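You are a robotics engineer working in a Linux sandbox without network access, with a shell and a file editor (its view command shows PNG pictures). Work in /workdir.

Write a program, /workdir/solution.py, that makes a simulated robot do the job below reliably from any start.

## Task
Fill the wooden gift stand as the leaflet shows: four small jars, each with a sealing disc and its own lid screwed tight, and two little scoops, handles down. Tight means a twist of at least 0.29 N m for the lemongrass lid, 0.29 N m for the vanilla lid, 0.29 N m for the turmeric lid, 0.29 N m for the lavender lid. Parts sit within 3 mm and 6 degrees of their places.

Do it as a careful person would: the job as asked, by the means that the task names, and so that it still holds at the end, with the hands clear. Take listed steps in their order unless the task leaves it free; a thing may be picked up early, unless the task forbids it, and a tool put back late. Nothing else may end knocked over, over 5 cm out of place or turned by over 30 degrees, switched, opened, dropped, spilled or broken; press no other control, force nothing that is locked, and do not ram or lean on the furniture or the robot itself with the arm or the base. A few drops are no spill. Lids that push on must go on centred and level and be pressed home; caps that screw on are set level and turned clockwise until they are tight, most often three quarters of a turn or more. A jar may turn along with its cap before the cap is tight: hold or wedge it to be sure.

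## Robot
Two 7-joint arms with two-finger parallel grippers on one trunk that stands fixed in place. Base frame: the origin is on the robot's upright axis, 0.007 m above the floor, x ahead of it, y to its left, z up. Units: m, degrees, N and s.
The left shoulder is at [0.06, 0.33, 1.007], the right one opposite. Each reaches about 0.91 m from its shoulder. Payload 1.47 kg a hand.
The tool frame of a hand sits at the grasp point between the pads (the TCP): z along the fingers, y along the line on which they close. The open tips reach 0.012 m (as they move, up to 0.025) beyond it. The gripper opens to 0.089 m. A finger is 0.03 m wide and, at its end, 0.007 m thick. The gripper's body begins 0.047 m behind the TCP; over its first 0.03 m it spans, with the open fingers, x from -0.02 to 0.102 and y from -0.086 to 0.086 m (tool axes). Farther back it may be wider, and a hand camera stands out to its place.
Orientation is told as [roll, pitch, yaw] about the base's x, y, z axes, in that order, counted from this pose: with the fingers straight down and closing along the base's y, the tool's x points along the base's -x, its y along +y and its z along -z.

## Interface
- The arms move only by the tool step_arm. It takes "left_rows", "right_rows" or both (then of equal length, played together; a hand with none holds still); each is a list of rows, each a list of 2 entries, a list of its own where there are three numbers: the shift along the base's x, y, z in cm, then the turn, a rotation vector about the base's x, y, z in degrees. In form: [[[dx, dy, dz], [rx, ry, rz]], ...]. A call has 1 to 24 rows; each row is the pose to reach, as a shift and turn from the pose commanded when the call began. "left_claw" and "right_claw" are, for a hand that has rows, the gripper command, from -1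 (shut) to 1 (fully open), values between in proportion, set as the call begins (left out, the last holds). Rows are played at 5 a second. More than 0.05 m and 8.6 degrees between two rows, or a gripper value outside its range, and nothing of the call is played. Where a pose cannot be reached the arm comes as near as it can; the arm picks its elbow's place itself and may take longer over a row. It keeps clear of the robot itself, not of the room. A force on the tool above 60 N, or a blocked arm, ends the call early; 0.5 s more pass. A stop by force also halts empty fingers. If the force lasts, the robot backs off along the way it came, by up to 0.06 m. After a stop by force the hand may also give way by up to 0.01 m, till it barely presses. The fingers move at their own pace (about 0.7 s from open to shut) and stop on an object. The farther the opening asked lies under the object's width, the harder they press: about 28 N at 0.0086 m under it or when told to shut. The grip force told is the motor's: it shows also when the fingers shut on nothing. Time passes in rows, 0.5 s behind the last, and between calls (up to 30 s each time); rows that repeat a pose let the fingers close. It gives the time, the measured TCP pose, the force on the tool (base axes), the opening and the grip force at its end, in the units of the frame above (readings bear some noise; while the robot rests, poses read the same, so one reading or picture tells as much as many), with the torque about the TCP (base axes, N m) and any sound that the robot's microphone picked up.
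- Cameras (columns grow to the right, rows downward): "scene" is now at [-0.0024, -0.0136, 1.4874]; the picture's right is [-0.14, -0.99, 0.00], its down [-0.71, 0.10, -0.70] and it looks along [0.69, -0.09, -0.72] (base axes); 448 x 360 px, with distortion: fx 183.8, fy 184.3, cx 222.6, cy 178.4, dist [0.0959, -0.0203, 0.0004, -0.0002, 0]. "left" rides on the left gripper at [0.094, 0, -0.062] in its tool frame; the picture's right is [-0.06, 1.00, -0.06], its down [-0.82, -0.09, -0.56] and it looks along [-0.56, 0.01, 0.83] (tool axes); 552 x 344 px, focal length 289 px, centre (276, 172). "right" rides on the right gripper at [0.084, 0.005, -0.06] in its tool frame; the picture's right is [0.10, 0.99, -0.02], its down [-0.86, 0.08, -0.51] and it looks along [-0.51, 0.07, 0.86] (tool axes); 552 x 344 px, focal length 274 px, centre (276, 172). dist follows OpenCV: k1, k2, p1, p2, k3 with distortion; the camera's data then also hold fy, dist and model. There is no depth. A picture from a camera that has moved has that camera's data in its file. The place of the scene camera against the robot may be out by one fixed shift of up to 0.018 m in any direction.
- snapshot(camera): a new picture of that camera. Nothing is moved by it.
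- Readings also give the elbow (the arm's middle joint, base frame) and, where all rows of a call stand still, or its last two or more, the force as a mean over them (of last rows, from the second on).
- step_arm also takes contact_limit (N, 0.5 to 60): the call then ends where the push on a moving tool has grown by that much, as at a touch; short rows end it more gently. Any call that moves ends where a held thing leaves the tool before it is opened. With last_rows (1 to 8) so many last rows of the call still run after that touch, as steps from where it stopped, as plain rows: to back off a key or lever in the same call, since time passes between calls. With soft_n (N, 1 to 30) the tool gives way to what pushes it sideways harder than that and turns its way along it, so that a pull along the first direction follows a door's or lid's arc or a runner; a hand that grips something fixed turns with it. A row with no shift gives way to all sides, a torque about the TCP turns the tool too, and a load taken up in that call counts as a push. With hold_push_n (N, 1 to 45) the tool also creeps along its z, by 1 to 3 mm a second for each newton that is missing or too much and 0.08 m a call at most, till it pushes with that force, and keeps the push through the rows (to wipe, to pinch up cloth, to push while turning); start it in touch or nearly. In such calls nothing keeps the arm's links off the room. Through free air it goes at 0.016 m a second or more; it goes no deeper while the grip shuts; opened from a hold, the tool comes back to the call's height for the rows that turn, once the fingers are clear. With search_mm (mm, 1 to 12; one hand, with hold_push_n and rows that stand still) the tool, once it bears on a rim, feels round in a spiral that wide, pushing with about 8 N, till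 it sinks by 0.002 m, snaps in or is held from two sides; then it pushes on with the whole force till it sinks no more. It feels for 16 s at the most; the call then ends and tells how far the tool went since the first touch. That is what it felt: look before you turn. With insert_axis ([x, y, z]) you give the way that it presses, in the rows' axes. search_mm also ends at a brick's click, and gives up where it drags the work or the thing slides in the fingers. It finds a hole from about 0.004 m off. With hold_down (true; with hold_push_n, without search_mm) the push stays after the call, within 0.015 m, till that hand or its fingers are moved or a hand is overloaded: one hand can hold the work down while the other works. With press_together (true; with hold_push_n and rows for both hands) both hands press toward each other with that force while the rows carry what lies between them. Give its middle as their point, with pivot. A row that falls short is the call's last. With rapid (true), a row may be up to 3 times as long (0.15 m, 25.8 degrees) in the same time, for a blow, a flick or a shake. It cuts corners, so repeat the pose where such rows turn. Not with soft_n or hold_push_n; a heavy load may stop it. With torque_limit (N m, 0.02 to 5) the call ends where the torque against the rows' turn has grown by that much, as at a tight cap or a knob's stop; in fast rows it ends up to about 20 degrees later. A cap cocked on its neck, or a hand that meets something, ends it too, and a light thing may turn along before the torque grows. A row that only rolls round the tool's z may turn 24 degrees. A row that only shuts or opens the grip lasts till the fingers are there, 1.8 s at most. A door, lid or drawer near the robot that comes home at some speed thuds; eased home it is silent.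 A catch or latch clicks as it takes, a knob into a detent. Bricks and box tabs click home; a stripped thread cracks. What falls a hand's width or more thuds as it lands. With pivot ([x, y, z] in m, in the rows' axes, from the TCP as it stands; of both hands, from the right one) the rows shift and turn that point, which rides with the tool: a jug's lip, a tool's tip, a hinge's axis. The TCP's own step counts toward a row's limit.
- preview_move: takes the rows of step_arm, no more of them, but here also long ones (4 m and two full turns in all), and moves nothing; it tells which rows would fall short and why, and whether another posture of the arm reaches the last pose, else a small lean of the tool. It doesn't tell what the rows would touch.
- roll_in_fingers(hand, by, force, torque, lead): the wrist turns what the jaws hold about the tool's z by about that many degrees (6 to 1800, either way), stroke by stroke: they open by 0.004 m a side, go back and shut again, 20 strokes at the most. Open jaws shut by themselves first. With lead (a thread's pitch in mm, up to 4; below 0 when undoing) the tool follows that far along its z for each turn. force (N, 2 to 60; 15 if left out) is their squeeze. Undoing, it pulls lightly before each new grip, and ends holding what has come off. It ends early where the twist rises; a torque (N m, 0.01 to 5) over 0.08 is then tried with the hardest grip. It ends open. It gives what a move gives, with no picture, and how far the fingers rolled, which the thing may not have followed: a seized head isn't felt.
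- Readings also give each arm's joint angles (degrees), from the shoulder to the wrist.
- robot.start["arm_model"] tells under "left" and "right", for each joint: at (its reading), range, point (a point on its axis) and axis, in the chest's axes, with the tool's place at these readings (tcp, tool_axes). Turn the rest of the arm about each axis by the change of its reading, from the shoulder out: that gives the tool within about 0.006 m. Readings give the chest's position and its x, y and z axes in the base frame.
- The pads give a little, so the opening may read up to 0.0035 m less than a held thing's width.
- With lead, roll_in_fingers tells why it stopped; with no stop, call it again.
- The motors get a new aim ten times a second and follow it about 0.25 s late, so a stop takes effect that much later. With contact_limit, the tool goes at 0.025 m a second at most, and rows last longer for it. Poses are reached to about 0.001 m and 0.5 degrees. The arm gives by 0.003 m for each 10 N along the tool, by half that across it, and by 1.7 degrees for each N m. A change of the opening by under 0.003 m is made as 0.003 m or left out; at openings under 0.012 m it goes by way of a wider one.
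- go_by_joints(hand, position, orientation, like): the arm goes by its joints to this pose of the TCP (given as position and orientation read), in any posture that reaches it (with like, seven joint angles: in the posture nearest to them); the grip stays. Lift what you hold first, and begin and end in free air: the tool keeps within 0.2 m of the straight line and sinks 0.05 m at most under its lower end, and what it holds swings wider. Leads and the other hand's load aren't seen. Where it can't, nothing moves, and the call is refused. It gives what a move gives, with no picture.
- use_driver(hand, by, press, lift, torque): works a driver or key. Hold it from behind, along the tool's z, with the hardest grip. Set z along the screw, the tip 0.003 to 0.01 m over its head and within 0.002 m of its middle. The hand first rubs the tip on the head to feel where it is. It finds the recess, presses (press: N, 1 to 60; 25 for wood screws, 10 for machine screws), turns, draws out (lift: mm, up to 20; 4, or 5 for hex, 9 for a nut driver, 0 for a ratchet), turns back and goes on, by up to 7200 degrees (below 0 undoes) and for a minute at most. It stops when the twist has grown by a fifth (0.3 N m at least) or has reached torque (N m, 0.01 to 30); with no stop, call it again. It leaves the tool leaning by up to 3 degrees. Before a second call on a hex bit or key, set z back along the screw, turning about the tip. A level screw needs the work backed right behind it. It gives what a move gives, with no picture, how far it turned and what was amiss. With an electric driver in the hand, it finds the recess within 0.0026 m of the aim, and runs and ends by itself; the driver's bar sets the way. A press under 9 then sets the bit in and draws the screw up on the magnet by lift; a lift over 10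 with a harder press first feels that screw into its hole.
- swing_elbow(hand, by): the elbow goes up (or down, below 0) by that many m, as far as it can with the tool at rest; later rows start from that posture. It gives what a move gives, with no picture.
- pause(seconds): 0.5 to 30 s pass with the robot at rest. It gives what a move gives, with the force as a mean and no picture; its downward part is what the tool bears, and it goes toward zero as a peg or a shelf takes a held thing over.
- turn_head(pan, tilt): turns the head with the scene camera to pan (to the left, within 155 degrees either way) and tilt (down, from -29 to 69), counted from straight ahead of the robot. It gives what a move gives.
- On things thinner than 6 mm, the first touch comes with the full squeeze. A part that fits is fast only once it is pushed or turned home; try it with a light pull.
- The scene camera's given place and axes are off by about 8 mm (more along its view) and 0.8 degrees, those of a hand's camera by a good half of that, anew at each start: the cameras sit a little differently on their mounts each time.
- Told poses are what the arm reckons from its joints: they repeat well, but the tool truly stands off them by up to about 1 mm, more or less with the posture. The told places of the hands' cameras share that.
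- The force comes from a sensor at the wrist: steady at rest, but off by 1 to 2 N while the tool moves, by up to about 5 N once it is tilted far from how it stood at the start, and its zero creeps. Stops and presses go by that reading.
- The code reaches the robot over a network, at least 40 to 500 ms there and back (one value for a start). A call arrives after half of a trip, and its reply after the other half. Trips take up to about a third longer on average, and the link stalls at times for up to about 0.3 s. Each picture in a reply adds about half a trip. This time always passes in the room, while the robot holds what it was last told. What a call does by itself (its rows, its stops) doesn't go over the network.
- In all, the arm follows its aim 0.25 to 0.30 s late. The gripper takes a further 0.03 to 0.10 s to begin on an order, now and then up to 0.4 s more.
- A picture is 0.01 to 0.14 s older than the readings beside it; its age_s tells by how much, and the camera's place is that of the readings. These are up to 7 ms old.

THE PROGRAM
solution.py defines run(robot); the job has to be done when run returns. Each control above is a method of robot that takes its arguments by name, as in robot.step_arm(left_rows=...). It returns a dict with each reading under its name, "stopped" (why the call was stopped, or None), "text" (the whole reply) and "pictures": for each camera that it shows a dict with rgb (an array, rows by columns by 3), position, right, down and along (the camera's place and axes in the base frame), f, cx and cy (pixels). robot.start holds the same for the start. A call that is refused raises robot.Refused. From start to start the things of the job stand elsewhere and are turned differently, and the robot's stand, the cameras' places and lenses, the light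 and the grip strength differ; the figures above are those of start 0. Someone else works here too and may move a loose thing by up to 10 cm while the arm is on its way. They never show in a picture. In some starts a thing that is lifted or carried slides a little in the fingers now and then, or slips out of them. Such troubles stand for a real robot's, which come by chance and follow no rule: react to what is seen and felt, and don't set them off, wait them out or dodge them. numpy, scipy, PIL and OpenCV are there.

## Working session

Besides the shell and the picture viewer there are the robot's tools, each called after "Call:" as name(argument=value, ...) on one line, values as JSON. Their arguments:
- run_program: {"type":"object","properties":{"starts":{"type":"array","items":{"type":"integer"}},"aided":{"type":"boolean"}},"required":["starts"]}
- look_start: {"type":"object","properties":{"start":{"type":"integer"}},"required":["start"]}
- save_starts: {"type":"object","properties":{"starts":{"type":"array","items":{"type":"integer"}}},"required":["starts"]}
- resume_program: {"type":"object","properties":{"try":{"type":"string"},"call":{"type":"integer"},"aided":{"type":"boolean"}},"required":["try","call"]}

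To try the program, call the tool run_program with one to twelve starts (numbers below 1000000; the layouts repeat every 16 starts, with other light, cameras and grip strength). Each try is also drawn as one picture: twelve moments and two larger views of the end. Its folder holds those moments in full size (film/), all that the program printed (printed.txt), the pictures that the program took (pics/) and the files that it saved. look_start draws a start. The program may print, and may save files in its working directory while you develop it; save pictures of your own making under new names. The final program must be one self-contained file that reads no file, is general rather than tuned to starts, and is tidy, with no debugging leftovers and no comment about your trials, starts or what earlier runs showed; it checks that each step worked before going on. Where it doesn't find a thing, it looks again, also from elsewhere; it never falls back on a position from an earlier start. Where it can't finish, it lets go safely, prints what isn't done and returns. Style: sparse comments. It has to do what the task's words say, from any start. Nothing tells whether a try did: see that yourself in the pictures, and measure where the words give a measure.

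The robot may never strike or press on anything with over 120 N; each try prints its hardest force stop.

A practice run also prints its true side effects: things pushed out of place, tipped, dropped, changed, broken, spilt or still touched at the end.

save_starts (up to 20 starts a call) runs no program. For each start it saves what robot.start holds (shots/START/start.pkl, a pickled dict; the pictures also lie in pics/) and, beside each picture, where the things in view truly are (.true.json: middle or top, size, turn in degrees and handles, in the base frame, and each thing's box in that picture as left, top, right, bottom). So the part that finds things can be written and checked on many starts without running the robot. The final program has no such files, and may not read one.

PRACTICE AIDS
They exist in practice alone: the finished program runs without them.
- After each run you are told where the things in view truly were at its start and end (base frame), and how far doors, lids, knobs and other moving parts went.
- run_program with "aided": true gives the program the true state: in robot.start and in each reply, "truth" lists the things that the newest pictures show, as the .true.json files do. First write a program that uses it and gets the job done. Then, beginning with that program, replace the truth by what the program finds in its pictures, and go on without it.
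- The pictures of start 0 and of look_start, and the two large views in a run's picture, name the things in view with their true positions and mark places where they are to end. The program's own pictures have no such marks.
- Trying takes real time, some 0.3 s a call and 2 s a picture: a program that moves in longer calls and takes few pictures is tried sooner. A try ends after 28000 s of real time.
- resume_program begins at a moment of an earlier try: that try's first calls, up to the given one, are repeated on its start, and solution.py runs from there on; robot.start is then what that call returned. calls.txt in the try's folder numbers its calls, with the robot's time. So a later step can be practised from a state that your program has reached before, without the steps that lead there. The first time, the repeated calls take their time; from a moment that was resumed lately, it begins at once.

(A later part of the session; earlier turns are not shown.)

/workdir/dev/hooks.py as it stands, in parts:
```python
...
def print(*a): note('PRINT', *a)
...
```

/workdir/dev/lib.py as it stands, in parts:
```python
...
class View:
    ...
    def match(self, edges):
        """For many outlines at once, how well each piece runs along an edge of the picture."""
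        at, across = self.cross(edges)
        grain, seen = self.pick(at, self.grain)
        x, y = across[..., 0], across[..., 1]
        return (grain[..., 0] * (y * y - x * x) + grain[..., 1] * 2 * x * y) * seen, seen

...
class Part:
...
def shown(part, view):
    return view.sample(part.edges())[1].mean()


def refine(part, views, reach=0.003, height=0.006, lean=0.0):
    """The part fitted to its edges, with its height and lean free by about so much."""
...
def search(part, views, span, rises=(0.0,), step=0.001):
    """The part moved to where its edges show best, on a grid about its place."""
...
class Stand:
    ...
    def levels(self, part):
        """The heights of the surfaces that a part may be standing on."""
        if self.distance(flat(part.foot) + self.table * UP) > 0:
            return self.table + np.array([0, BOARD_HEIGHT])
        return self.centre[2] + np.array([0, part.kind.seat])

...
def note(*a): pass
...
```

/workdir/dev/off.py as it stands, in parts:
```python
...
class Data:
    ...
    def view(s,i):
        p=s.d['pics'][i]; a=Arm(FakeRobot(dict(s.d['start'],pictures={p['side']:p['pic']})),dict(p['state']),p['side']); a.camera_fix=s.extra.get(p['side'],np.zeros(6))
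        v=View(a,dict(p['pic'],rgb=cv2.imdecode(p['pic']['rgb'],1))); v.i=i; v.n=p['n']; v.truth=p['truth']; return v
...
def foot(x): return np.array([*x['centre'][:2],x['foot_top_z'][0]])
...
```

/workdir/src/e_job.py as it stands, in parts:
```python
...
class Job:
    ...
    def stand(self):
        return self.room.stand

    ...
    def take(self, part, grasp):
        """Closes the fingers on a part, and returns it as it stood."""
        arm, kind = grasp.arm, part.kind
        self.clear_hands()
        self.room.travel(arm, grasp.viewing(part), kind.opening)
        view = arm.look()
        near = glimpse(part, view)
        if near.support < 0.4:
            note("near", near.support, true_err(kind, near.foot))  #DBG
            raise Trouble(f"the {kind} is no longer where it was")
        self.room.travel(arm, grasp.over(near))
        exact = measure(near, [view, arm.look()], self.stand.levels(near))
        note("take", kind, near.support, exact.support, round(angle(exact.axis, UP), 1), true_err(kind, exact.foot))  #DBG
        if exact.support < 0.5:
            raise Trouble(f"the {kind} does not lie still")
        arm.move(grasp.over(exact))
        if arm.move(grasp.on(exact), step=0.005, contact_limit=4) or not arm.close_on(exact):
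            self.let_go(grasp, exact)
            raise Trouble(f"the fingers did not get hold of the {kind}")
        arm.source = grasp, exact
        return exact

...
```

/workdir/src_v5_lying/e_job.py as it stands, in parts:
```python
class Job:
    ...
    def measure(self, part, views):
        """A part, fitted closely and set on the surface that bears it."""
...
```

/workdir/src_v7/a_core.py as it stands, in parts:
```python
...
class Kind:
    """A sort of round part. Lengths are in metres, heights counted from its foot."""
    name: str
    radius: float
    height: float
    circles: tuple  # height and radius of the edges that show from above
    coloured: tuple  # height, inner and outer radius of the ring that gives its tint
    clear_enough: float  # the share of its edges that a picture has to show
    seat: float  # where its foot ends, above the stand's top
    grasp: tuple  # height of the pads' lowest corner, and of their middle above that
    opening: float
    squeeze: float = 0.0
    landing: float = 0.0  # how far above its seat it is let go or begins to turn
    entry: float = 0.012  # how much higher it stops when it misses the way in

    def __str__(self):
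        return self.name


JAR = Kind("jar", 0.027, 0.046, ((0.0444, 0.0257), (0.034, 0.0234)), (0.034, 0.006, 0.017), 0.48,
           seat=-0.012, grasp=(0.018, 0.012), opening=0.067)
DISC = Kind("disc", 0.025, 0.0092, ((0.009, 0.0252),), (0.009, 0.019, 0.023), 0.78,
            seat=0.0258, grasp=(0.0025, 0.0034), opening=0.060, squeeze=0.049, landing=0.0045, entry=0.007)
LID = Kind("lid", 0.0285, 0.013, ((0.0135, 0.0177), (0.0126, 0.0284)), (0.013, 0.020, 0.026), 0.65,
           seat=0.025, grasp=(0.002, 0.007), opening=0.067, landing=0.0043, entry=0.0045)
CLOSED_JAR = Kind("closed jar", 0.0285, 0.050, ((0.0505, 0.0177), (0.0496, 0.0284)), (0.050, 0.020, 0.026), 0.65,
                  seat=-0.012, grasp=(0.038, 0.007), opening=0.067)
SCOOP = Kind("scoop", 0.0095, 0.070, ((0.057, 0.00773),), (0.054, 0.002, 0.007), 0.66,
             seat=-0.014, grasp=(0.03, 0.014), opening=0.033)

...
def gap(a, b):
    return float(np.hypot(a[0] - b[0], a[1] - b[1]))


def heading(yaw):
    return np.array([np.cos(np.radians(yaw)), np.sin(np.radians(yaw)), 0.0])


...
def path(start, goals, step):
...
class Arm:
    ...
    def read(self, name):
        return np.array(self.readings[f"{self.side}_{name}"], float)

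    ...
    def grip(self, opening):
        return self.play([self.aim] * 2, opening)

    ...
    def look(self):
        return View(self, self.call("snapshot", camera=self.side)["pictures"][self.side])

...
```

```bash
cd /workdir && awk -F'[][]' '$2>=78 && $2<=112' runs/031_start2019/log.txt | cut -c1-150; echo; awk -F'[][]' '$2>=298 && $2<=340' runs/031_start2025/log.txt | cut -c1-150; grep -E '^(30[0-9]|31[01]) ' runs/031_start2025/mycalls.txt | cut -c1-260; echo; awk -F'[][]' '$2>=152 && $2<=166' runs/031_start2025/log.txt | cut -c1-150
```

```text
[83] track 0.8754 [-0.2 -0.3  0. ] -0.1000 ERR [ 0.5 -0.1 -0.7] t0 gift
[83] examine 0.7404 0.6493 0.7028 0.5347 16
[83] inspect jar 0.6493 [ 0.8 -0.2 -0.4] 0.0000 ERR [ 0.5 -0.2 -1.1] t0 turm
[83] == lemongrass jar
[83] plan jar lemongrass left 20 20 -20 0.0000 0.3000 clear 24.0000
[88] free 0.0538 10.1000 7.9000
[88] take jar 0.4097 0.2997 0.0000 ERR [54.2  4.3 -8.7] t0 lemo
[88] TROUBLE lemongrass jar the jar does not lie still
[88] PRINT lemongrass jar: the jar does not lie still
[88] == lemongrass jar
[91] spot_stand 0.8332
[91] refound 0.9636 ERR [-0.2  1.2 -0.7] t0 gift
[97] speckle 0.0174
[97] speckle 0.0219
[97] speckle 0.0134
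[97] speckle 0.0100
[97] speckle 0.0864
[97] survey disc  0.9814 2 ERR [0.3 0.8 0.6] t0 seal
[97] survey disc  0.9797 2 ERR [-0.5  1.4  0.2] t0 seal
[97] survey disc  0.9773 2 ERR [0.  1.  0.4] t0 seal
[97] survey disc  0.9624 2 ERR [-0.1  0.5  0.1] t0 seal
[97] survey lid lemongrass 0.9508 2 ERR [-0.4 -0.   0.4] t0 lemo
[97] survey lid vanilla 0.9486 3 ERR [ 0.8  0.5 -0.1] t0 vani
[97] survey lid turmeric 0.9294 3 ERR [0.1 1.5 0.8] t0 turm
[97] survey lid lavender 0.8527 2 ERR [0.7 0.7 1.2] t0 lave
[104] survey jar lemongrass 0.6943 0 ERR [0.5 0.9 0.1] t0 lemo
[104] survey jar vanilla 0.6724 0 ERR [ 0.7 -0.   0.4] t0 vani
[104] survey jar lavender 0.6620 0 ERR [ 1.5  0.8 -2. ] t0 lave
[104] survey scoop  0.8399 0 ERR [0.4 0.5 1. ] t0 litt
[104] survey scoop  0.7482 0 ERR [-0.   0.5  2.3] t0 litt
[104] plan jar lemongrass left 15 -20 0 0.0000 3.8000 clear 10.8000
[109] free 0.0294 0.7000 0.7000
[109] take jar 0.9514 0.7709 0.0000 ERR [ 0.2  0.6 -0.7] t0 lemo

[299] track 0.9968 [1.7 1.6 0. ] -0.1000 ERR [-0.4 -0.7 -0.4] t0 gift
[299] examine 0.9149 0.9340 0.9274 0.9375 0
[299] inspect lid 0.9340 [-0.6 -0.5 -0.1] 0.0000 ERR [-0.6  0.  -0.5] t0 turm
[299] == lemongrass lid
[299] plan lid lemongrass right 20 -40 70 0.0000 1.6000 clear 18.6000
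[305] free 0.0174 2.3000 0.7000
[305] take lid 0.9931 0.6493 0.0000 ERR [ 22.  -66.3  -0.4] t0 lave
[311] TROUBLE lemongrass lid the fingers did not get hold of the lid
[311] PRINT lemongrass lid: the fingers did not get hold of the lid
[311] == lemongrass lid
[314] spot_stand 0.9160
[314] refound 1.0000 ERR [-0.2  0.  -0.4] t0 gift
[320] survey lid vanilla 0.9756 1 ERR [-0.3  0.8  0.1] t0 vani
[320] survey lid lemongrass 0.9428 1 ERR [-0.3  0.8  0.9] t0 lemo
[320] survey lid lavender 0.9189 0 ERR [-1.2  0.2  0.8] t0 lave
[327] survey scoop  0.9572 0 ERR [-0.2 -0.1  0.7] t0 litt
[327] survey scoop  0.9449 0 ERR [0.6 0.  0.9] t0 litt
[327] plan lid lemongrass right 20 10 50 0.0000 1.3000 clear 21.4000
[332] free 0.0035 0.6000 0.6000
[332] take lid 0.9931 0.9583 0.0000 ERR [-0.1  0.3 -0.4] t0 lemo
[337] follow 0.7569 [0.3 0.  0.2] 0.7500 [0.4 0.1 0.3] 0.1000
[337] load lid ERR [-0.7  0.2 -0. ] t0 lemo
[339] follow 0.8056 [0.1 0.  0.5] 0.8056 [-0.  -0.1  0.3] 0.3000
[339] load lid ERR [-0.1 -0.3 -0.5] t0 lemo
[339] track 0.9873 [-0.1 -0.5  0. ] -0.1000 ERR [-0.3 -0.5 -0.4] t0 gift
[339] under 1.0000 [ 0.1 -0.3] ERR [-0.9 -0.2 37.4] t0 lemo
300 652.4 r  [15] [0.3602, -0.4108, 1.2169] [0.0, 4.9, 180.0] F[-0.2, 0.5, 0.0] T0.0 w0.067/0.1 q[43, -38, -31, 102, -21, 106, 10]   
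301 654.5 r go_by_joints [[0.36, -0.41, 1.217], [0.0, 5.0, 180.0], [0, 0, 0, 90, 0, 90, 0]] [0.3606, -0.4098, 1.2168] [0.0, 5.3, -179.8] F[0.0, -0.4, -0.3] T0.0 w0.067/0.0 q[-13, -29, -2, 103, 0, 100, -15]   
302 657.8 r  [11, 0.506] [0.5293, -0.1728, 0.9778] [-0.1, 19.7, 139.9] F[0.4, 0.2, -0.3] T-0.02 w0.067/0.2 q[-18, -2, 43, 120, -20, 54, 76] vender lid [0.557, -0.142, 0.911] y-70 t0  
303 snap right #88
304 659.8 r  [3] [0.5803, -0.2082, 0.9599] [2.1, 18.0, 140.6] F[0.1, 0.3, -0.4] T-0.02 w0.067/0.0 q[-19, 10, 40, 112, -28, 57, 75]   
305 snap right #89
306 662.4 r  [2] [0.5775, -0.2071, 0.9602] [-0.1, 20.1, 139.9] F[0.8, 0.1, -0.4] T-0.04 w0.067/0.1 q[-20, 7, 40, 116, -28, 52, 76]   
307 664.7 r  [4, 7] [0.5776, -0.2073, 0.9306] [-0.1, 20.0, 139.9] F[0.6, -0.5, 0.0] T0.0 w0.067/0.0 q[-19, 9, 39, 118, -31, 49, 79] vender lid [0.557, -0.142, 0.911] y-70 t0  
308 666.3 r  [2, -1.0] [0.5779, -0.2074, 0.9318] [-0.2, 20.1, 139.9] F[0.7, 0.4, 2.4] T-0.03 w0.0/22.1 q[-19, 9, 39, 118, -31, 49, 79] lid board [0.547, -0.242, 0.9] y-88 t0  
309 668.2 r  [2, 0.506] [0.5773, -0.2077, 0.931] [0.0, 19.9, 140.0] F[0.6, -0.2, -0.4] T-0.02 w0.0673/0.1 q[-19, 9, 39, 118, -31, 49, 79] lid board [0.554, -0.236, 0.9] y-87 t0  
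310 669.4 r  [2, 0.506] [0.5772, -0.2076, 0.9309] [0.1, 19.9, 140.0] F[0.5, -0.1, -0.3] T-0.02 w0.0673/0.0 q[-19, 9, 39, 118, -31, 49, 79] lid board [0.554, -0.236, 0.9] y-87 t0  
311 671.3 r  [5] [0.5775, -0.2075, 0.9597] [0.0, 19.9, 140.0] F[0.4, 0.3, -0.4] T-0.03 w0.0673/0.0 q[-19, 7, 40, 115, -28, 52, 76] lid board [0.554, -0.236, 0.9] y-87 t0  

[154] free 0.0000 0.7000 0.0000
[154] take disc 1.0000 1.0000 0.0000 ERR [-0.2  0.1 -0.4] t0 seal
[158] STOP stopped in row 2 (right hand): the held thing left the tool; the commanded pose is now the measured one
[159] STOP stopped in row 3 (right hand): the held thing left the tool; the commanded pose is now the measured one
[163] follow 0.2361 [ 1.  -0.6 -0.3] 0.5694 [-6.6 -2.5 -0.4] 0.0000
[163] load disc ERR [ 0.2 -0.3  0.3] t1 seal
[165] follow 0.6250 [ 0.1  0.1 -0.2] 0.6250 [ 0.   0.  -0.2] 0.0000
[165] load disc ERR [ 0.3 -0.1  1.2] t1 seal
[165] track 0.9968 [-0.6  0.   0. ] -0.1000 ERR [-1.   0.2 -0.4] t0 gift
[165] under 0.9375 [ 1.1 -0.7] ERR [-0.6 -0.3 -0.4] t0 turm
```

```bash
cd /workdir && cat > tmp/b1.py <<'E'
import sys,pickle,numpy as np
run=sys.argv[1]; d=pickle.load(open(run+'/data.pkl','rb')); last={}
for p in d['pics']:
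    for x in p['truth']:
        if x['name'] in sys.argv[2:]:
            k=(tuple(x['centre']),x['yaw'])
            if x['name'] not in last or np.abs(np.subtract(k[0],last[x['name']][0][0])).max()>.0015: print(p['n'],x['name'],k,x['tilt'],'(prev seen',last.get(x['name'],(0,0))[1],')'); last[x['name']]=(k,p['n'])
            else: last[x['name']]=(last[x['name']][0],p['n'])
E
python3 tmp/b1.py runs/031_start2025 'lid board' 'lemongrass lid' 'gift stand'; grep -E '^(15[4-9]|16[0-2]|18[3-9]|23[3-9]) ' runs/031_start2025/mycalls.txt | sed -E 's/q\[[^]]*\]//' | cut -c1-230; sed -n '/^class Arm/,$p' src/a_core.py
```

```text
7 gift stand ((0.511, 0.03, 0.905), -87.0) 0 (prev seen 0 )
7 lemongrass lid ((0.58, -0.208, 0.911), 62.0) 0 (prev seen 0 )
11 lid board ((0.532, -0.26, 0.9), -88.0) 0 (prev seen 0 )
297 gift stand ((0.513, 0.032, 0.905), -87.0) 0 (prev seen 269 )
305 lemongrass lid ((0.511, -0.274, 0.911), 63.0) 0 (prev seen 303 )
314 lemongrass lid ((0.523, -0.258, 0.911), 63.0) 0 (prev seen 305 )
316 lid board ((0.554, -0.236, 0.9), -87.0) 0 (prev seen 305 )
337 lemongrass lid ((0.524, -0.258, 0.936), 63.0) 0 (prev seen 332 )
339 lemongrass lid ((0.519, 0.029, 0.988), 103.0) 0 (prev seen 337 )
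341 lemongrass lid ((0.553, 0.076, 0.974), 103.0) 0 (prev seen 339 )
369 lemongrass lid ((0.554, 0.077, 0.946), 54.0) 0 (prev seen 341 )
416 gift stand ((0.515, 0.033, 0.905), -87.0) 0 (prev seen 386 )
416 lemongrass lid ((0.556, 0.078, 0.946), 54.0) 0 (prev seen 386 )
463 gift stand ((0.517, 0.034, 0.905), -87.0) 0 (prev seen 433 )
513 lemongrass lid ((0.558, 0.079, 1.026), 54.0) 0 (prev seen 508 )
535 lemongrass lid ((0.558, 0.079, 0.946), 42.0) 0 (prev seen 528 )
154 snap right #54
155 357.3 r  [2] [0.4919, -0.1491, 0.957] [0.0, 19.9, -159.8] F[0.8, -0.3, -0.7] T0.02 w0.0601/0.1  aling disc [0.49, -0.15, 0.909] y-178 t0  
156 359.3 r  [4, 6] [0.4916, -0.149, 0.9324] [0.0, 20.0, -159.8] F[0.5, -0.1, 0.2] T0.02 w0.0601/0.3  aling disc [0.49, -0.15, 0.909] y-178 t0  
157 360.8 r  [2, 0.191] [0.4916, -0.149, 0.9323] [0.0, 19.9, -159.8] F[0.4, -0.1, 0.1] T0.01 w0.0529/0.0  aling disc [0.49, -0.15, 0.909] y-178 t0  
158 362.6 r  [2, 0.101] [0.4919, -0.1492, 0.9327] [-0.1, 19.9, -159.9] F[-0.1, -0.6, 0.5] T0.01 w0.0504/3.4  aling disc [0.488, -0.151, 0.909] y-176 t0 row 2 (right hand): the held thing left the tool; the commanded pose is now th
159 363.7 r  [3, 0.101] [0.4915, -0.1495, 0.9328] [-0.2, 20.0, -159.8] F[0.5, -0.1, -0.5] T0.02 w0.0511/0.0  aling disc [0.483, -0.152, 0.909] y-174 t0 row 3 (right hand): the held thing left the tool; the commanded pose is now th
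160 365.4 r  [4, 0.101] [0.4915, -0.1496, 0.9336] [-0.2, 20.0, -159.8] F[0.7, -0.1, 1.4] T0.01 w0.0497/3.3  aling disc [0.483, -0.152, 0.909] y-174 t0  
161 367.0 r  [4] [0.4915, -0.1496, 0.9336] [-0.2, 20.0, -159.8] F[0.6, 0.0, 1.4] T0.01 w0.0497/2.9  aling disc [0.483, -0.152, 0.909] y-174 t0  
162 369.3 r  [7] [0.4915, -0.1493, 0.9577] [-0.2, 20.0, -159.8] F[0.8, -0.3, -0.8] T0.02 w0.049/0.9  aling disc [0.483, -0.152, 0.933] y-175 t1  
183 412.2 r  [4, 6] [0.4935, -0.2229, 0.933] [0.0, 20.2, -140.0] F[0.8, -0.3, -0.4] T0.04 w0.0598/0.1  aling disc [0.493, -0.224, 0.909] y-178 t0  
184 413.8 r  [2, 0.191] [0.4937, -0.223, 0.9332] [-0.3, 19.9, -140.1] F[0.8, -0.5, -0.5] T0.05 w0.0529/0.0  aling disc [0.493, -0.224, 0.909] y-178 t0  
185 415.1 r  [2, 0.101] [0.494, -0.2228, 0.9333] [-0.3, 19.9, -140.1] F[0.9, -0.2, 1.6] T0.04 w0.05/3.9  aling disc [0.493, -0.224, 0.909] y-178 t0  
186 416.0 r  [4] [0.4939, -0.2238, 0.9321] [0.2, 19.8, -139.9] F[0.8, -0.6, -0.1] T0.06 w0.0497/0.4  aling disc [0.493, -0.225, 0.91] y-178 t1 row 1 (right hand): the held thing left the tool; the commanded pose is now the 
187 417.9 r  [5] [0.4939, -0.2228, 0.9331] [-0.1, 20.2, -140.0] F[0.6, -0.3, -0.5] T0.02 w0.0497/0.7  aling disc [0.493, -0.224, 0.911] y-178 t1  
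188 420.1 r  [7] [0.4936, -0.2229, 0.9577] [-0.2, 20.2, -140.1] F[0.3, -0.5, -0.6] T0.03 w0.0497/1.2  aling disc [0.493, -0.224, 0.936] y-178 t1  
189 snap right #62
233 506.2 r  [2] [0.4991, -0.3734, 0.9572] [0.2, 20.1, -179.8] F[0.4, -0.4, -0.4] T0.02 w0.0601/0.1  aling disc [0.498, -0.373, 0.909] y-178 t0  
234 508.2 r  [4, 6] [0.4995, -0.3734, 0.9327] [0.2, 20.1, -179.8] F[0.4, -0.1, 0.0] T0.01 w0.0601/0.1  aling disc [0.498, -0.373, 0.909] y-178 t0  
235 509.7 r  [2, 0.191] [0.4995, -0.3734, 0.9328] [0.2, 20.1, -179.8] F[0.5, -0.1, -0.1] T0.01 w0.0533/0.0  aling disc [0.498, -0.373, 0.909] y-178 t0  
236 511.4 r  [2, 0.101] [0.4992, -0.3735, 0.9326] [0.2, 20.1, -179.8] F[0.9, -0.4, -0.2] T0.01 w0.0511/0.1  aling disc [0.494, -0.373, 0.909] y-178 t0 row 2 (right hand): the held thing left the tool; the commanded pose is now the
237 513.3 r  [3, 0.101] [0.5008, -0.3737, 0.9376] [0.2, 20.5, -179.9] F[0.8, -0.5, -0.4] T0.02 w0.0493/1.3  aling disc [0.494, -0.374, 0.913] y-178 t0 row 3 (right hand): the held thing left the tool; the commanded pose is now the
238 514.9 r  [4, 0.101] [0.4995, -0.3736, 0.9331] [0.2, 20.0, -179.8] F[0.5, -0.4, 0.5] T0.01 w0.05/1.6  aling disc [0.492, -0.374, 0.909] y-178 t0  
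239 516.6 r  [4] [0.4995, -0.3736, 0.9331] [0.2, 20.0, -179.8] F[0.6, -0.4, 0.5] T0.01 w0.05/1.6  aling disc [0.492, -0.374, 0.909] y-178 t0  
class Arm:
    def __init__(self, robot, readings, side):
        self.robot, self.readings, self.side = robot, readings, side
        model = robot.start["arm_model"][side]
        self.shoulder = np.array(readings["chest position"]) + model["point"][0]
        self.roll_sense = np.sign(np.dot(model["axis"][6], model["tool_axes"][2]))
        self.aim, self.aim_trust = self.pose, 1
        picture, (p, R) = robot.start["pictures"][side], self.pose
        self.eye, self.gaze = (picture["position"] - p) @ R, picture["along"] @ R
        self.camera_fix = np.zeros(6)
        self.cast = np.zeros(3)
        self.load, self.source, self.squint = None, None, 0.0
        self.outward = 1 if side == "left" else -1
        self.rest = (self.shoulder + [0.30, self.outward * 0.08, 0.21], attitude(0, 5))

    def read(self, name):
        return np.array(self.readings[f"{self.side}_{name}"], float)

    @property
    def pose(self):
        R = Rotation.from_euler("xyz", self.read("orientation"), degrees=True).as_matrix()
        return self.read("position"), R * [-1, 1, -1]

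    @property
    def opening(self):
        return float(self.read("grip_width"))

    @property
    def resting(self):
        return np.linalg.norm(self.pose[0] - self.rest[0]) < 0.01

    def twist(self, centre):
        """The torque on the tool about the upright through centre."""
        return (self.read("wrist_torque") + np.cross(self.pose[0] - centre, self.read("contact_force")))[2]

    def unwound(self):
        """The tool's axes with the last joint in the middle of its range."""
        return self.pose[1] @ turn(-self.read("joint angles")[6] * self.roll_sense * UP)

    def bearing_of(self, point):
        return bearing(point - self.shoulder)

    def posture(self, pose):
        """With the elbow up: wrist, elbow and a cost that grows toward the arm's limits."""
        p, R = pose
        z = R[:, 2]
        flange = p - HAND_LENGTH * z
        fore = unit(flat(flange - self.shoulder)) - 0.5 * UP
        offset = np.zeros(3)
        for _ in range(6):
            offset = unit(offset + unit(fore - z * (fore @ z)))
            wrist = flange - WRIST_OFFSET * offset
            span = np.linalg.norm(wrist - self.shoulder)
            line = (wrist - self.shoulder) / span
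            along = min((span ** 2 + UPPER_ARM ** 2 - FOREARM ** 2) / (2 * span), UPPER_ARM)
            rise = np.sqrt(max(UPPER_ARM ** 2 - along ** 2, 0))
            elbow = self.shoulder + along * line + rise * unit(UP - line * line[2])
            fore = unit(wrist - elbow)
            fore = unit(fore - 0.226 * unit(UP - fore * fore[2]))
        bend = angle(fore, z)
        twist = angle(z - fore * (fore @ z), fore * fore[2] - UP)
        roll = angle(offset, R[:, 0])
        if not 0.2 < span < 0.640 or bend < 12 or twist > 145 or roll > 160:
            return wrist, elbow, np.inf
        cost = (max(span - 0.615, 0) / 0.012) ** 2 + (max(32 - bend, 0) / 12) ** 2
        return wrist, elbow, cost + (max(twist - 100, 0) / 30) ** 2 + (max(roll - 130, 0) / 20) ** 2

    def strain(self, pose):
        return self.posture(pose)[2]

    def call(self, control, **arguments):
        try:
            reply = getattr(self.robot, control)(**arguments)
        except self.robot.Refused as refusal:
            raise Trouble(f"{control} was refused: {refusal}") from None
        self.readings.update(reply)
        return reply

    def unwind(self):
        """Goes to rest by the joints, with the elbow up and the joints far from their ends."""
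        p, R = self.rest
        orientation = Rotation.from_matrix(R * [-1, 1, -1]).as_euler("xyz", degrees=True)
        self.call("go_by_joints", hand=self.side, position=p.tolist(), orientation=orientation.tolist(),
                  like=[0, 0, 0, 90, 0, 90, 0])
        self.rebase()

    def rebase(self):
        self.aim, self.aim_trust = self.pose, 1

    def reached(self, goal):
        if np.linalg.norm(self.pose[0] - goal[0]) < 0.004:
            return True
        self.rebase()
        return False

    def step(self, poses, opening, options):
        p0, R0 = self.aim
        options[f"{self.side}_rows"] = [[(100 * (p - p0)).tolist(), rotvec(R @ R0.T).tolist()] for p, R in poses]
        if opening is not None:
            options[f"{self.side}_claw"] = float(np.clip(2 * opening / FULL_OPENING - 1, -1, 1))
        stopped = self.call("step_arm", **options)["stopped"]
        self.aim = poses[-1]
        # The commanded pose is not told: after a stop it is averaged from the readings.
        if stopped:
            self.rebase()
        elif np.linalg.norm(self.read("contact_force")) < 3:
            self.aim_trust = min(self.aim_trust + 1, 6)
            self.aim = between(self.aim, self.pose, 1 / self.aim_trust)
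        return stopped

    def play(self, poses, opening=None, **options):
        """Runs the tool through poses. Returns why it stopped early, or None."""
        alarms = 0
        while poses:
            batch, poses = poses[:24], poses[24:]
            stopped = self.step(batch, opening, options)
            if not stopped:
                continue
            alarms += 1
            if "left the tool" not in stopped or alarms > 3:
                return stopped
            self.feel_load()
            reached = np.argmin([np.linalg.norm(p - self.aim[0]) + 0.1 * np.linalg.norm(R - self.aim[1])
                                 for p, R in batch])
            ahead = batch[reached:] + poses
            poses = path(self.aim, ahead[:1], 0.01) + ahead[1:]
        return None

    def grips(self, kind):
        return abs(self.opening - 2 * kind.radius) < 0.004 and self.read("gripper_force") > 0.35

    def feel_load(self):
        if self.load and self.opening < 2 * self.load.kind.radius - 0.009:
            lost, self.load = self.load, None
            raise Trouble(f"the {lost.kind} slipped out of the fingers")

    def move(self, *goals, step=0.04, **options):
        return self.play(path(self.aim, goals, step), **options)

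    def back_off(self):
        """Feels its way up and toward the shoulder."""
        p, R = raised(self.aim, 0.03)
        self.move((p, R), (p + 0.12 * UP - 0.08 * heading(self.bearing_of(p)), R), contact_limit=10)
        self.rebase()

    def grip(self, opening):
        return self.play([self.aim] * 2, opening)

    def settle(self):
        self.play([self.aim] * 4)

    def close_on(self, part):
        """Tells whether the fingers got hold of a part; a light squeeze does not take every time."""
        kind = part.kind
        for _ in range(5 if kind.squeeze else 1):
            if kind.squeeze:
                self.grip(kind.squeeze + 0.004)
            self.grip(kind.squeeze)
            if kind.squeeze:
                self.settle()
            if self.grips(kind):
                self.hold(part)
                return True
        self.grip(kind.opening)
        return False

    def swirl(self, pose, radius):
        self.play([pose] + [(pose[0] + radius * heading(yaw), pose[1]) for yaw in range(0, 440, 24)] + [pose] * 2)

    def look(self):
        return View(self, self.call("snapshot", camera=self.side)["pictures"][self.side])

    def hold(self, part):
        """Notes a part as the load. The pads centre it, so what it seems to be off is the camera's squint."""
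        p, R = self.pose
        axis, top = unit(part.axis @ R * [1, 0, 1]), (part.top - p) @ R
        self.squint, top[1] = top[1], 0.0
        self.load = replace(part, foot=top - part.kind.height * axis, axis=axis, yaw=part.yaw - bearing(R[:, 1]))

    def held(self, pose=None):
        p, R = pose or self.pose
        return replace(self.load, foot=p + R @ self.load.foot, axis=R @ self.load.axis,
                       yaw=self.load.yaw + bearing(R[:, 1]))

    def bringing(self, foot, R):
        """The pose next to R that stands the load upright on foot."""
        R = align(R @ self.load.axis, UP) @ R
        return foot - R @ self.load.foot, R
```

```bash
cd /workdir && sed -n 140,205p src/a_core.py; cat > tmp/t1.py <<'E'
import sys; sys.path.insert(0,'dev')
from off import *
import re,os
K={'jar':JAR,'disc':DISC,'lid':LID,'closed jar':CLOSED_JAR,'scoop':SCOOP}
rows=[]; rng=np.random.default_rng(0)
for run in sorted(glob.glob(sys.argv[1])):
    D=Data(run)
    for l in open(run+'/log.txt'):
        m=re.match(r'\[(\d+)\] take ([a-z ]+) ([\d.]+) ([\d.]+) ([\d.]+) ERR \[(.*)\]',l)
        if not m: continue
        n=int(m[1]); kind=K[m[2]]
        idx=[i for i,p in enumerate(D.d['pics']) if p['n']<=n][-2:]
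        V=[D.view(i) for i in idx]
        nm='jar' if kind is CLOSED_JAR else kind.name
        c=[x for x in V[0].truth if x['name'].endswith(nm) and not x['name'].startswith(('glass','shea','flour'))]
        if not c: continue
        x=min(c,key=lambda x:gap(x['centre'],V[1].tool[0]))
        if gap(x['centre'],V[1].tool[0])>.04: continue
        p=Part(kind,foot(x)); p=refine(search(p,V,.002),V,.0015,height=0)
        sc=lambda q:(search(q,V[1:],0).support,search(q,V[1:],.001).support)
        neg=[sc(replace(p,foot=p.foot+rng.uniform(.012,.04)*heading(rng.uniform(0,360)))) for _ in range(6)]
        rows.append((run[5:],n,kind.name,float(m[4]),shown(p,V[1]),*sc(p),*np.max(neg,0),float(np.abs(np.array(m[6].split(),float)).max())))
pickle.dump(rows,open(sys.argv[2],'wb'))
E
(timeout 560 python3 tmp/t1.py 'runs/026_*' tmp/ta.pkl & timeout 560 python3 tmp/t1.py 'runs/031_*' tmp/tb.pkl; timeout 300 python3 tmp/t1.py 'runs/023_*' tmp/tc.pkl; wait)
python3 - <<'E'
import pickle,numpy as np,glob
rows=sum((pickle.load(open(f,'rb')) for f in glob.glob('/workdir/tmp/t[abc].pkl')),[])
for k in ('jar','disc','lid','closed jar','scoop'):
    R=[r for r in rows if r[2]==k]; A=np.array([r[3:] for r in R]); ok=A[:,-1]<6
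    print(k,len(R),'shown',A[ok,1].min().round(2),'pos0',np.sort(A[ok,2])[:6].round(2),'pos1',np.sort(A[ok,3])[:6].round(2),'neg0',np.percentile(A[:,4],[50,95,100]).round(2),'neg1',np.percentile(A[:,5],[50,95,100]).round(2))
    for r,o in zip(R,ok):
        if not o: print('   ',r[:2],np.round(r[3:],2))
E
```

```text
def path(start, goals, step):
    poses = []
    for goal in goals:
        count = max(np.linalg.norm(goal[0] - start[0]) / step, np.linalg.norm(rotvec(goal[1] @ start[1].T)) / 7, 1)
        poses += [between(start, goal, share) for share in np.linspace(0, 1, int(np.ceil(count)) + 1)[1:]]
        poses.append(goal)
        start = goal
    return poses


def arc(pose, centre, by, step, sink=0.0):
    """The poses of a hand that turns about the upright through centre."""
    shares = np.linspace(0, 1, int(np.ceil(abs(by) / step)) + 1)[1:]
    turns = [turn(by * share * UP) for share in shares]
    return [(centre + T @ (pose[0] - centre) - sink * share * UP, T @ pose[1]) for share, T in zip(shares, turns)]


def tip_reach(opening):
    """How far the fingertips stand beyond the TCP; they swing on 55 mm links."""
    return np.sqrt(0.055 ** 2 - (opening / 2 - 0.009) ** 2) - 0.030


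def finger_boxes(opening):
    y, z = opening / 2, tip_reach(opening)
    boxes = [((-0.015, 0.015), (y, y + 0.007), (z - 0.038, z)),
             ((-0.009, 0.009), (y + 0.004, y + 0.0125), (z - 0.042, z - 0.008)),
             ((-0.014, 0.014), (y + 0.002, y + 0.018), (z - 0.058, z - 0.042))]
    return boxes + [(bx, (-by[1], -by[0]), bz) for bx, by, bz in boxes]


@lru_cache(maxsize=None)
def hand_points(opening_mm):
    """Points on the hand in its tool frame, each with the room it needs."""
    opening = opening_mm / 1000

    def box(spans, step, room):
        axes = [np.linspace(a, b, int(np.ceil((b - a) / step)) + 1) for a, b in spans]
        return [(*q, room) for q in product(*axes) if any(c in span for c, span in zip(q, spans))]

    points = [q for spans in finger_boxes(opening) for q in box(spans, 0.008, 0.0)]
    y, z = opening / 2, tip_reach(opening)
    for sign, share in product((-1, 1), np.linspace(0, 1, 7)):
        points.append((0, sign * (y + 0.011 + 0.031 * share), z - 0.047 - 0.028 * share, 0.010))
    points += box(((-0.022, 0.022), (-0.052, 0.052), (-0.09, -0.047)), 0.015, 0.004)
    points += box(((-0.035, 0.035), (-0.048, 0.048), (-0.15, -0.09)), 0.025, 0.006)
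    points += box(((-0.055, -0.03), (-0.015, 0.015), (-0.12, -0.08)), 0.015, 0.004)
    points += box(((0.075, 0.112), (-0.018, 0.018), (-0.095, -0.058)), 0.013, 0.004)
    points += [(*q, 0.008) for q in np.linspace((0.03, 0, -0.125), (0.085, 0, -0.085), 7)]
    points += [(0, 0, -back, 0.058) for back in np.arange(0.16, 0.29, 0.03)]
    return np.array(points)


def grasp_pose(point, yaw, tilt, width, touch):
    """The pose that holds an upright cylinder with the pads' lowest corner level with point.

    The pads are centred on its axis at the height touch above that corner."""
    R, slope = attitude(yaw, tilt), np.tan(np.radians(max(tilt, 1)))
    back = touch * slope
    ahead = min(touch / slope, 0.03 * np.hypot(1, slope) - back)
    return point - (ahead - back) / 2 * heading(yaw) - R @ [-0.015, 0, tip_reach(width)], R


class Arm:
    def __init__(self, robot, readings, side):
        self.robot, self.readings, self.side = robot, readings, side
jar 127 shown 0.97 pos0 [0.22 0.31 0.54 0.55 0.55 0.55] pos1 [0.24 0.31 0.55 0.59 0.6  0.6 ] neg0 [0.1  0.22 0.29] neg1 [0.16 0.3  0.33]
    ('023_start21', 128) [ 4.80e-01  1.00e+00 -1.00e-02  2.00e-02  1.50e-01  1.80e-01  9.46e+01]
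    ('026_start50', 343) [ 0.69  1.    0.26  0.34  0.1   0.13 11.7 ]
    ('026_start50', 413) [ 0.52  1.    0.29  0.3   0.15  0.15 11.7 ]
    ('026_start60', 161) [0.76 1.   0.47 0.47 0.18 0.25 8.3 ]
    ('026_start63', 85) [3.20e-01 1.00e+00 1.00e-02 2.00e-02 3.00e-02 8.00e-02 5.13e+01]
disc 128 shown 0.67 pos0 [0.85 0.85 0.86 0.86 0.86 0.86] pos1 [0.85 0.86 0.86 0.86 0.86 0.87] neg0 [0.09 0.19 0.26] neg1 [0.13 0.23 0.28]
    ('026_start40', 262) [ 1.    1.    0.66  0.66  0.04  0.05 13.2 ]
    ('026_start61', 277) [0.91 1.   0.61 0.61 0.05 0.12 8.2 ]
    ('026_start61', 302) [0.89 1.   0.65 0.65 0.07 0.1  8.2 ]
    ('026_start61', 327) [0.78 1.   0.64 0.68 0.04 0.06 8.2 ]
    ('026_start61', 364) [ 0.85  1.    0.58  0.61 -0.01  0.04  8.2 ]
lid 126 shown 0.89 pos0 [0.51 0.51 0.55 0.56 0.61 0.61] pos1 [0.51 0.54 0.57 0.57 0.61 0.61] neg0 [0.15 0.26 0.32] neg1 [0.21 0.32 0.35]
    ('023_start29', 257) [0.93 1.   0.56 0.57 0.13 0.18 8.6 ]
    ('026_start53', 917) [ 0.87  1.    0.33  0.4   0.15  0.18 12.2 ]
    ('026_start53', 971) [ 0.87  1.    0.29  0.45  0.19  0.22 12.  ]
    ('026_start53', 1096) [ 0.61  1.    0.42  0.44 -0.04  0.04 10.7 ]
    ('026_start53', 1354) [0.89 1.   0.47 0.55 0.13 0.14 9.7 ]
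    ('026_start53', 1609) [ 0.57  1.    0.57  0.57  0.12  0.24 10.7 ]
    ('026_start53', 1759) [ 0.6   1.    0.44  0.51  0.14  0.14 10.7 ]
    ('026_start58', 435) [ 0.88  1.    0.52  0.52  0.17  0.19 13.1 ]
    ('026_start61', 389) [0.91 1.   0.37 0.37 0.19 0.23 8.4 ]
    ('026_start61', 461) [ 0.96  1.    0.61  0.61  0.    0.07 13.7 ]
    ('031_start2025', 305) [ 0.65  1.    0.16  0.16  0.13  0.14 66.3 ]
closed jar 106 shown 0.88 pos0 [0.47 0.73 0.82 0.83 0.83 0.83] pos1 [0.82 0.83 0.83 0.83 0.85 0.85] neg0 [0.1  0.24 0.3 ] neg1 [0.16 0.31 0.36]
scoop 69 shown 1.0 pos0 [0.84 0.84 0.85 0.85 0.86 0.86] pos1 [0.84 0.85 0.85 0.86 0.87 0.87] neg0 [0.23 0.38 0.56] neg1 [0.3  0.46 0.59]
```

```bash
cd /workdir && for r in runs/031_*; do grep -E ' \[2, -1.0\]' $r/mycalls.txt | grep -oE 'w[0-9.]+/[0-9.]+' | sort | uniq -c | sort -rn | head -4 | tr '\n' ' '; echo; done; grep -n "squeeze" src/*.py; python3 - <<'E'
def sub(p,old,new):
    s=open(p).read(); assert s.count(old)==1,(old,s.count(old)); open(p,'w').write(s.replace(old,new))
A='/workdir/src/a_core.py'; J='/workdir/src/e_job.py'
sub(A,'''    squeeze: float = 0.0
''','''    squeeze: float  # the opening asked in a hold; shut farther, empty fingertips would swing down onto the worktop
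    soft: bool = False
''')
sub(A,'''grasp=(0.018, 0.012), opening=0.067)''','''grasp=(0.018, 0.012), opening=0.067, squeeze=0.041)''')
sub(A,'''squeeze=0.049, landing''','''squeeze=0.049, soft=True, landing''')
sub(A,'''opening=0.067, landing=0.0043''','''opening=0.067, squeeze=0.044, landing=0.0043''')
sub(A,'''grasp=(0.038, 0.007), opening=0.067)''','''grasp=(0.038, 0.007), opening=0.067, squeeze=0.044)''')
sub(A,'''opening=0.033)''','''opening=0.033, squeeze=0.0)''')
sub(A,'''        for _ in range(5 if kind.squeeze else 1):
            if kind.squeeze:
                self.grip(kind.squeeze + 0.004)
            self.grip(kind.squeeze)
            if kind.squeeze:
''','''        for _ in range(5 if kind.soft else 1):
            if kind.soft:
                self.grip(kind.squeeze + 0.004)
            self.grip(kind.squeeze)
            if kind.soft:
''')
sub(J,'''        exact = measure(near, [view, arm.look()], self.stand.levels(near))
''','''        latest = arm.look()
        exact = measure(near, [view, latest], self.stand.levels(near))
        note("latest", kind, search(exact, [latest], 0).support, round(exact.lean))  #DBG
''')
sub(J,'''        if exact.support < 0.5:
''','''        if exact.support < 0.5 or search(exact, [latest], 0).support < kind.clear_enough / 2:
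''')
E
./build.sh dev && echo built
```

```text
      3 w0.0568/27.9       3 w0.0568/27.6       2 w0.0568/28.2       2 w0.0568/28.1 
      3 w0.0568/27.9       3 w0.0568/27.8       3 w0.0568/27.5       3 w0.0568/27.4 
      6 w0.0568/27.6       4 w0.0568/27.5       3 w0.0568/27.8       2 w0.0568/27.7 
      4 w0.0568/27.7       2 w0.0568/27.9       2 w0.0568/27.8       2 w0.0568/27.6 
      5 w0.0569/27.6       4 w0.0569/28.0       3 w0.0569/27.4       2 w0.0569/27.9 
src/a_core.py:32:    squeeze: float = 0.0
src/a_core.py:43:            seat=0.0258, grasp=(0.0025, 0.0034), opening=0.060, squeeze=0.049, landing=0.0045, entry=0.007)
src/a_core.py:355:        """Tells whether the fingers got hold of a part; a light squeeze does not take every time."""
src/a_core.py:357:        for _ in range(5 if kind.squeeze else 1):
src/a_core.py:358:            if kind.squeeze:
src/a_core.py:359:                self.grip(kind.squeeze + 0.004)
src/a_core.py:360:            self.grip(kind.squeeze)
src/a_core.py:361:            if kind.squeeze:
src/e_job.py:510:            holder.grip(JAR.squeeze)
built
```

Call:
run_program(starts=[2025,2018,2013,2012], aided=true)

```text
start 2025: the program ran to its end; ended at 1438 s after 659 calls; force stops 0; side effects: none; picture: runs/032_start2025/film.png
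truly, at the start (base frame, m): gift stand middle [0.511, 0.03, 0.905], turned -87.0 degrees; small lemongrass jar middle [0.503, 0.256, 0.927], turned -101.0 degrees; sealing disc middle [0.49, -0.15, 0.909], turned -178.0 degrees; small vanilla jar middle [0.491, 0.351, 0.927], turned -106.0 degrees; sealing disc middle [0.493, -0.224, 0.909], turned -178.0 degrees; small turmeric jar middle [0.57, 0.277, 0.927], turned 18.0 degrees; sealing disc middle [0.495, -0.299, 0.909], turned -178.0 degrees; small lavender jar middle [0.583, 0.343, 0.927], turned 134.0 degrees; sealing disc middle [0.498, -0.373, 0.909], turned -178.0 degrees; little wooden scoop middle [0.459, 0.191, 0.939], turned -93.0 degrees; little wooden scoop middle [0.583, 0.185, 0.939], turned -100.0 degrees; lemongrass lid middle [0.58, -0.208, 0.911], turned 62.0 degrees; vanilla lid middle [0.582, -0.305, 0.911], turned -84.0 degrees; turmeric lid middle [0.616, -0.403, 0.907], turned -116.0 degrees; lavender lid middle [0.557, -0.142, 0.911], turned -70.0 degrees; lid board middle [0.532, -0.26, 0.9], turned -88.0 degrees
truly, at the end (base frame, m): gift stand middle [0.517, 0.035, 0.905], turned -87.0 degrees; small lemongrass jar middle [0.557, 0.079, 0.925], turned -142.0 degrees; small vanilla jar middle [0.561, -0.006, 0.925], turned 157.0 degrees; small turmeric jar middle [0.472, 0.075, 0.925], turned -100.0 degrees; small lavender jar middle [0.476, -0.01, 0.925], turned 17.0 degrees; little wooden scoop middle [0.511, 0.141, 0.935], turned -87.0 degrees; little wooden scoop middle [0.522, -0.069, 0.935], turned -88.0 degrees; lemongrass lid middle [0.557, 0.079, 0.945], turned 103.0 degrees; vanilla lid middle [0.561, -0.006, 0.945], turned -95.0 degrees; turmeric lid middle [0.472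, 0.075, 0.946], turned -69.0 degrees; lavender lid middle [0.476, -0.01, 0.945], turned -83.0 degrees; jar leaflet middle [0.522, 0.631, 1.029], turned -88.0 degrees; jar board middle [0.528, 0.284, 0.904], turned -88.0 degrees; lid board middle [0.532, -0.26, 0.9], turned -88.0 degrees
truly, parts that move: power key slides from 0 (shut) to 2 (open) mm: -0 at the start, -0 to -0 on the way, -0 at the end; tare key slides from 0 (shut) to 2 (open) mm: -0 at the start, -0 to -0 on the way, -0 at the end

start 2018: the program ran to its end; ended at 1392 s after 672 calls; force stops 0; side effects: none; picture: runs/032_start2018/film.png
truly, at the start (base frame, m): gift stand middle [0.581, -0.164, 0.905], turned -97.0 degrees; small lemongrass jar middle [0.531, 0.15, 0.927], turned -144.0 degrees; sealing disc middle [0.524, -0.35, 0.909], turned 160.0 degrees; small vanilla jar middle [0.518, 0.054, 0.927], turned 129.0 degrees; sealing disc middle [0.499, -0.418, 0.909], turned 160.0 degrees; small turmeric jar middle [0.651, 0.159, 0.927], turned -92.0 degrees; sealing disc middle [0.475, -0.485, 0.909], turned 160.0 degrees; small lavender jar middle [0.603, 0.081, 0.927], turned 175.0 degrees; sealing disc middle [0.451, -0.552, 0.909], turned 160.0 degrees; little wooden scoop middle [0.587, -0.012, 0.939], turned 2.0 degrees; little wooden scoop middle [0.62, -0.013, 0.939], turned -109.0 degrees; lemongrass lid middle [0.554, -0.504, 0.911], turned 13.0 degrees; vanilla lid middle [0.516, -0.576, 0.911], turned 65.0 degrees; turmeric lid middle [0.597, -0.448, 0.911], turned 167.0 degrees; lavender lid middle [0.597, -0.373, 0.911], turned 138.0 degrees; lid board middle [0.527, -0.466, 0.9], turned -110.0 degrees
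truly, at the end (base frame, m): gift stand middle [0.586, -0.164, 0.905], turned -97.0 degrees; small lemongrass jar middle [0.633, -0.127, 0.925], turned 147.0 degrees; small vanilla jar middle [0.622, -0.211, 0.925], turned 29.0 degrees; small turmeric jar middle [0.549, -0.116, 0.925], turned 150.0 degrees; small lavender jar middle [0.538, -0.201, 0.925], turned 98.0 degrees; little wooden scoop middle [0.573, -0.267, 0.935], turned -97.0 degrees; little wooden scoop middle [0.598, -0.06, 0.935], turned -96.0 degrees; lemongrass lid middle [0.633, -0.127, 0.945], turned -16.0 degrees; vanilla lid middle [0.622, -0.211, 0.945], turned 75.0 degrees; turmeric lid middle [0.549, -0.116, 0.945], turned 101.0 degrees; lavender lid middle [0.538, -0.201, 0.945], turned 140.0 degrees; jar leaflet middle [0.634, 0.447, 1.028], turned -97.0 degrees; lid board middle [0.527, -0.466, 0.9], turned -110.0 degrees

start 2013: the program ran to its end; ended at 1571 s after 741 calls; force stops 0; side effects: none; picture: runs/032_start2013/film.png
truly, at the start (base frame, m): gift stand middle [0.534, -0.079, 0.902], turned -93.0 degrees; small lemongrass jar middle [0.504, 0.155, 0.924], turned -128.0 degrees; sealing disc middle [0.532, -0.272, 0.906], turned 176.0 degrees; small vanilla jar middle [0.582, 0.169, 0.924], turned -100.0 degrees; sealing disc middle [0.527, -0.345, 0.906], turned 176.0 degrees; small turmeric jar middle [0.495, 0.252, 0.924], turned -88.0 degrees; sealing disc middle [0.522, -0.418, 0.906], turned 176.0 degrees; small lavender jar middle [0.594, 0.244, 0.924], turned -53.0 degrees; sealing disc middle [0.517, -0.491, 0.906], turned 176.0 degrees; little wooden scoop middle [0.504, 0.098, 0.936], turned 156.0 degrees; little wooden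 scoop middle [0.585, 0.119, 0.936], turned -106.0 degrees; lemongrass lid middle [0.621, -0.349, 0.908], turned 35.0 degrees; vanilla lid middle [0.611, -0.262, 0.908], turned 41.0 degrees; turmeric lid middle [0.631, -0.521, 0.906], turned 25.0 degrees; lavender lid middle [0.599, -0.415, 0.908], turned -102.0 degrees; jar board middle [0.546, 0.18, 0.901], turned -90.0 degrees
truly, at the end (base frame, m): gift stand middle [0.534, -0.078, 0.902], turned -93.0 degrees; small lemongrass jar middle [0.578, -0.038, 0.922], turned -174.0 degrees; small vanilla jar middle [0.573, -0.123, 0.922], turned -24.0 degrees; small turmeric jar middle [0.493, -0.033, 0.922], turned 114.0 degrees; small lavender jar middle [0.488, -0.118, 0.922], turned -163.0 degrees; little wooden scoop middle [0.528, -0.182, 0.932], turned -94.0 degrees; little wooden scoop middle [0.539, 0.027, 0.932], turned -93.0 degrees; lemongrass lid middle [0.578, -0.038, 0.943], turned -3.0 degrees; vanilla lid middle [0.573, -0.123, 0.943], turned 22.0 degrees; turmeric lid middle [0.493, -0.033, 0.943], turned 67.0 degrees; lavender lid middle [0.488, -0.118, 0.943], turned -109.0 degrees; jar leaflet middle [0.518, 0.517, 1.026], turned -90.0 degrees; lid board middle [0.566, -0.385, 0.897], turned -94.0 degrees; jar board middle [0.546, 0.18, 0.901], turned -90.0 degrees
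truly, parts that move: power key slides from 0 (shut) to 2 (open) mm: -0 at the start, -0 to -0 on the way, -0 at the end

start 2012: the program ran to its end; ended at 1608 s after 765 calls; force stops 0; side effects: none; picture: runs/032_start2012/film.png
truly, at the start (base frame, m): gift stand middle [0.687, 0.054, 0.903], turned -92.0 degrees; small lemongrass jar middle [0.737, 0.284, 0.925], turned -27.0 degrees; sealing disc middle [0.663, -0.134, 0.907], turned 171.0 degrees; small vanilla jar middle [0.597, 0.394, 0.922], turned 104.0 degrees; sealing disc middle [0.652, -0.206, 0.907], turned 171.0 degrees; small turmeric jar middle [0.731, 0.369, 0.925], turned 8.0 degrees; sealing disc middle [0.64, -0.279, 0.907], turned 171.0 degrees; small lavender jar middle [0.615, 0.3, 0.925], turned 115.0 degrees; sealing disc middle [0.629, -0.351, 0.907], turned 171.0 degrees; little wooden scoop middle [0.624, 0.241, 0.937], turned 70.0 degrees; little wooden scoop middle [0.674, 0.336, 0.937], turned 137.0 degrees; lemongrass lid middle [0.696, -0.366, 0.909], turned -115.0 degrees; vanilla lid middle [0.729, -0.285, 0.909], turned 142.0 degrees; turmeric lid middle [0.751, -0.146, 0.909], turned 14.0 degrees; lavender lid middle [0.716, -0.216, 0.909], turned -42.0 degrees
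truly, at the end (base frame, m): gift stand middle [0.693, 0.054, 0.903], turned -92.0 degrees; small lemongrass jar middle [0.736, 0.096, 0.923], turned -84.0 degrees; small vanilla jar middle [0.733, 0.01, 0.923], turned 6.0 degrees; small turmeric jar middle [0.651, 0.097, 0.923], turned -90.0 degrees; small lavender jar middle [0.648, 0.012, 0.923], turned 56.0 degrees; little wooden scoop middle [0.689, -0.051, 0.933], turned -92.0 degrees; little wooden scoop middle [0.697, 0.159, 0.933], turned -91.0 degrees; lemongrass lid middle [0.736, 0.096, 0.944], turned -150.0 degrees; vanilla lid middle [0.733, 0.01, 0.944], turned 162.0 degrees; turmeric lid middle [0.652, 0.097, 0.944], turned -14.0 degrees; lavender lid middle [0.648, 0.012, 0.944], turned -99.0 degrees
truly, parts that move: power key slides from 0 (shut) to 2 (open) mm: -0 at the start, -0 to -0 on the way, -0 at the end
```

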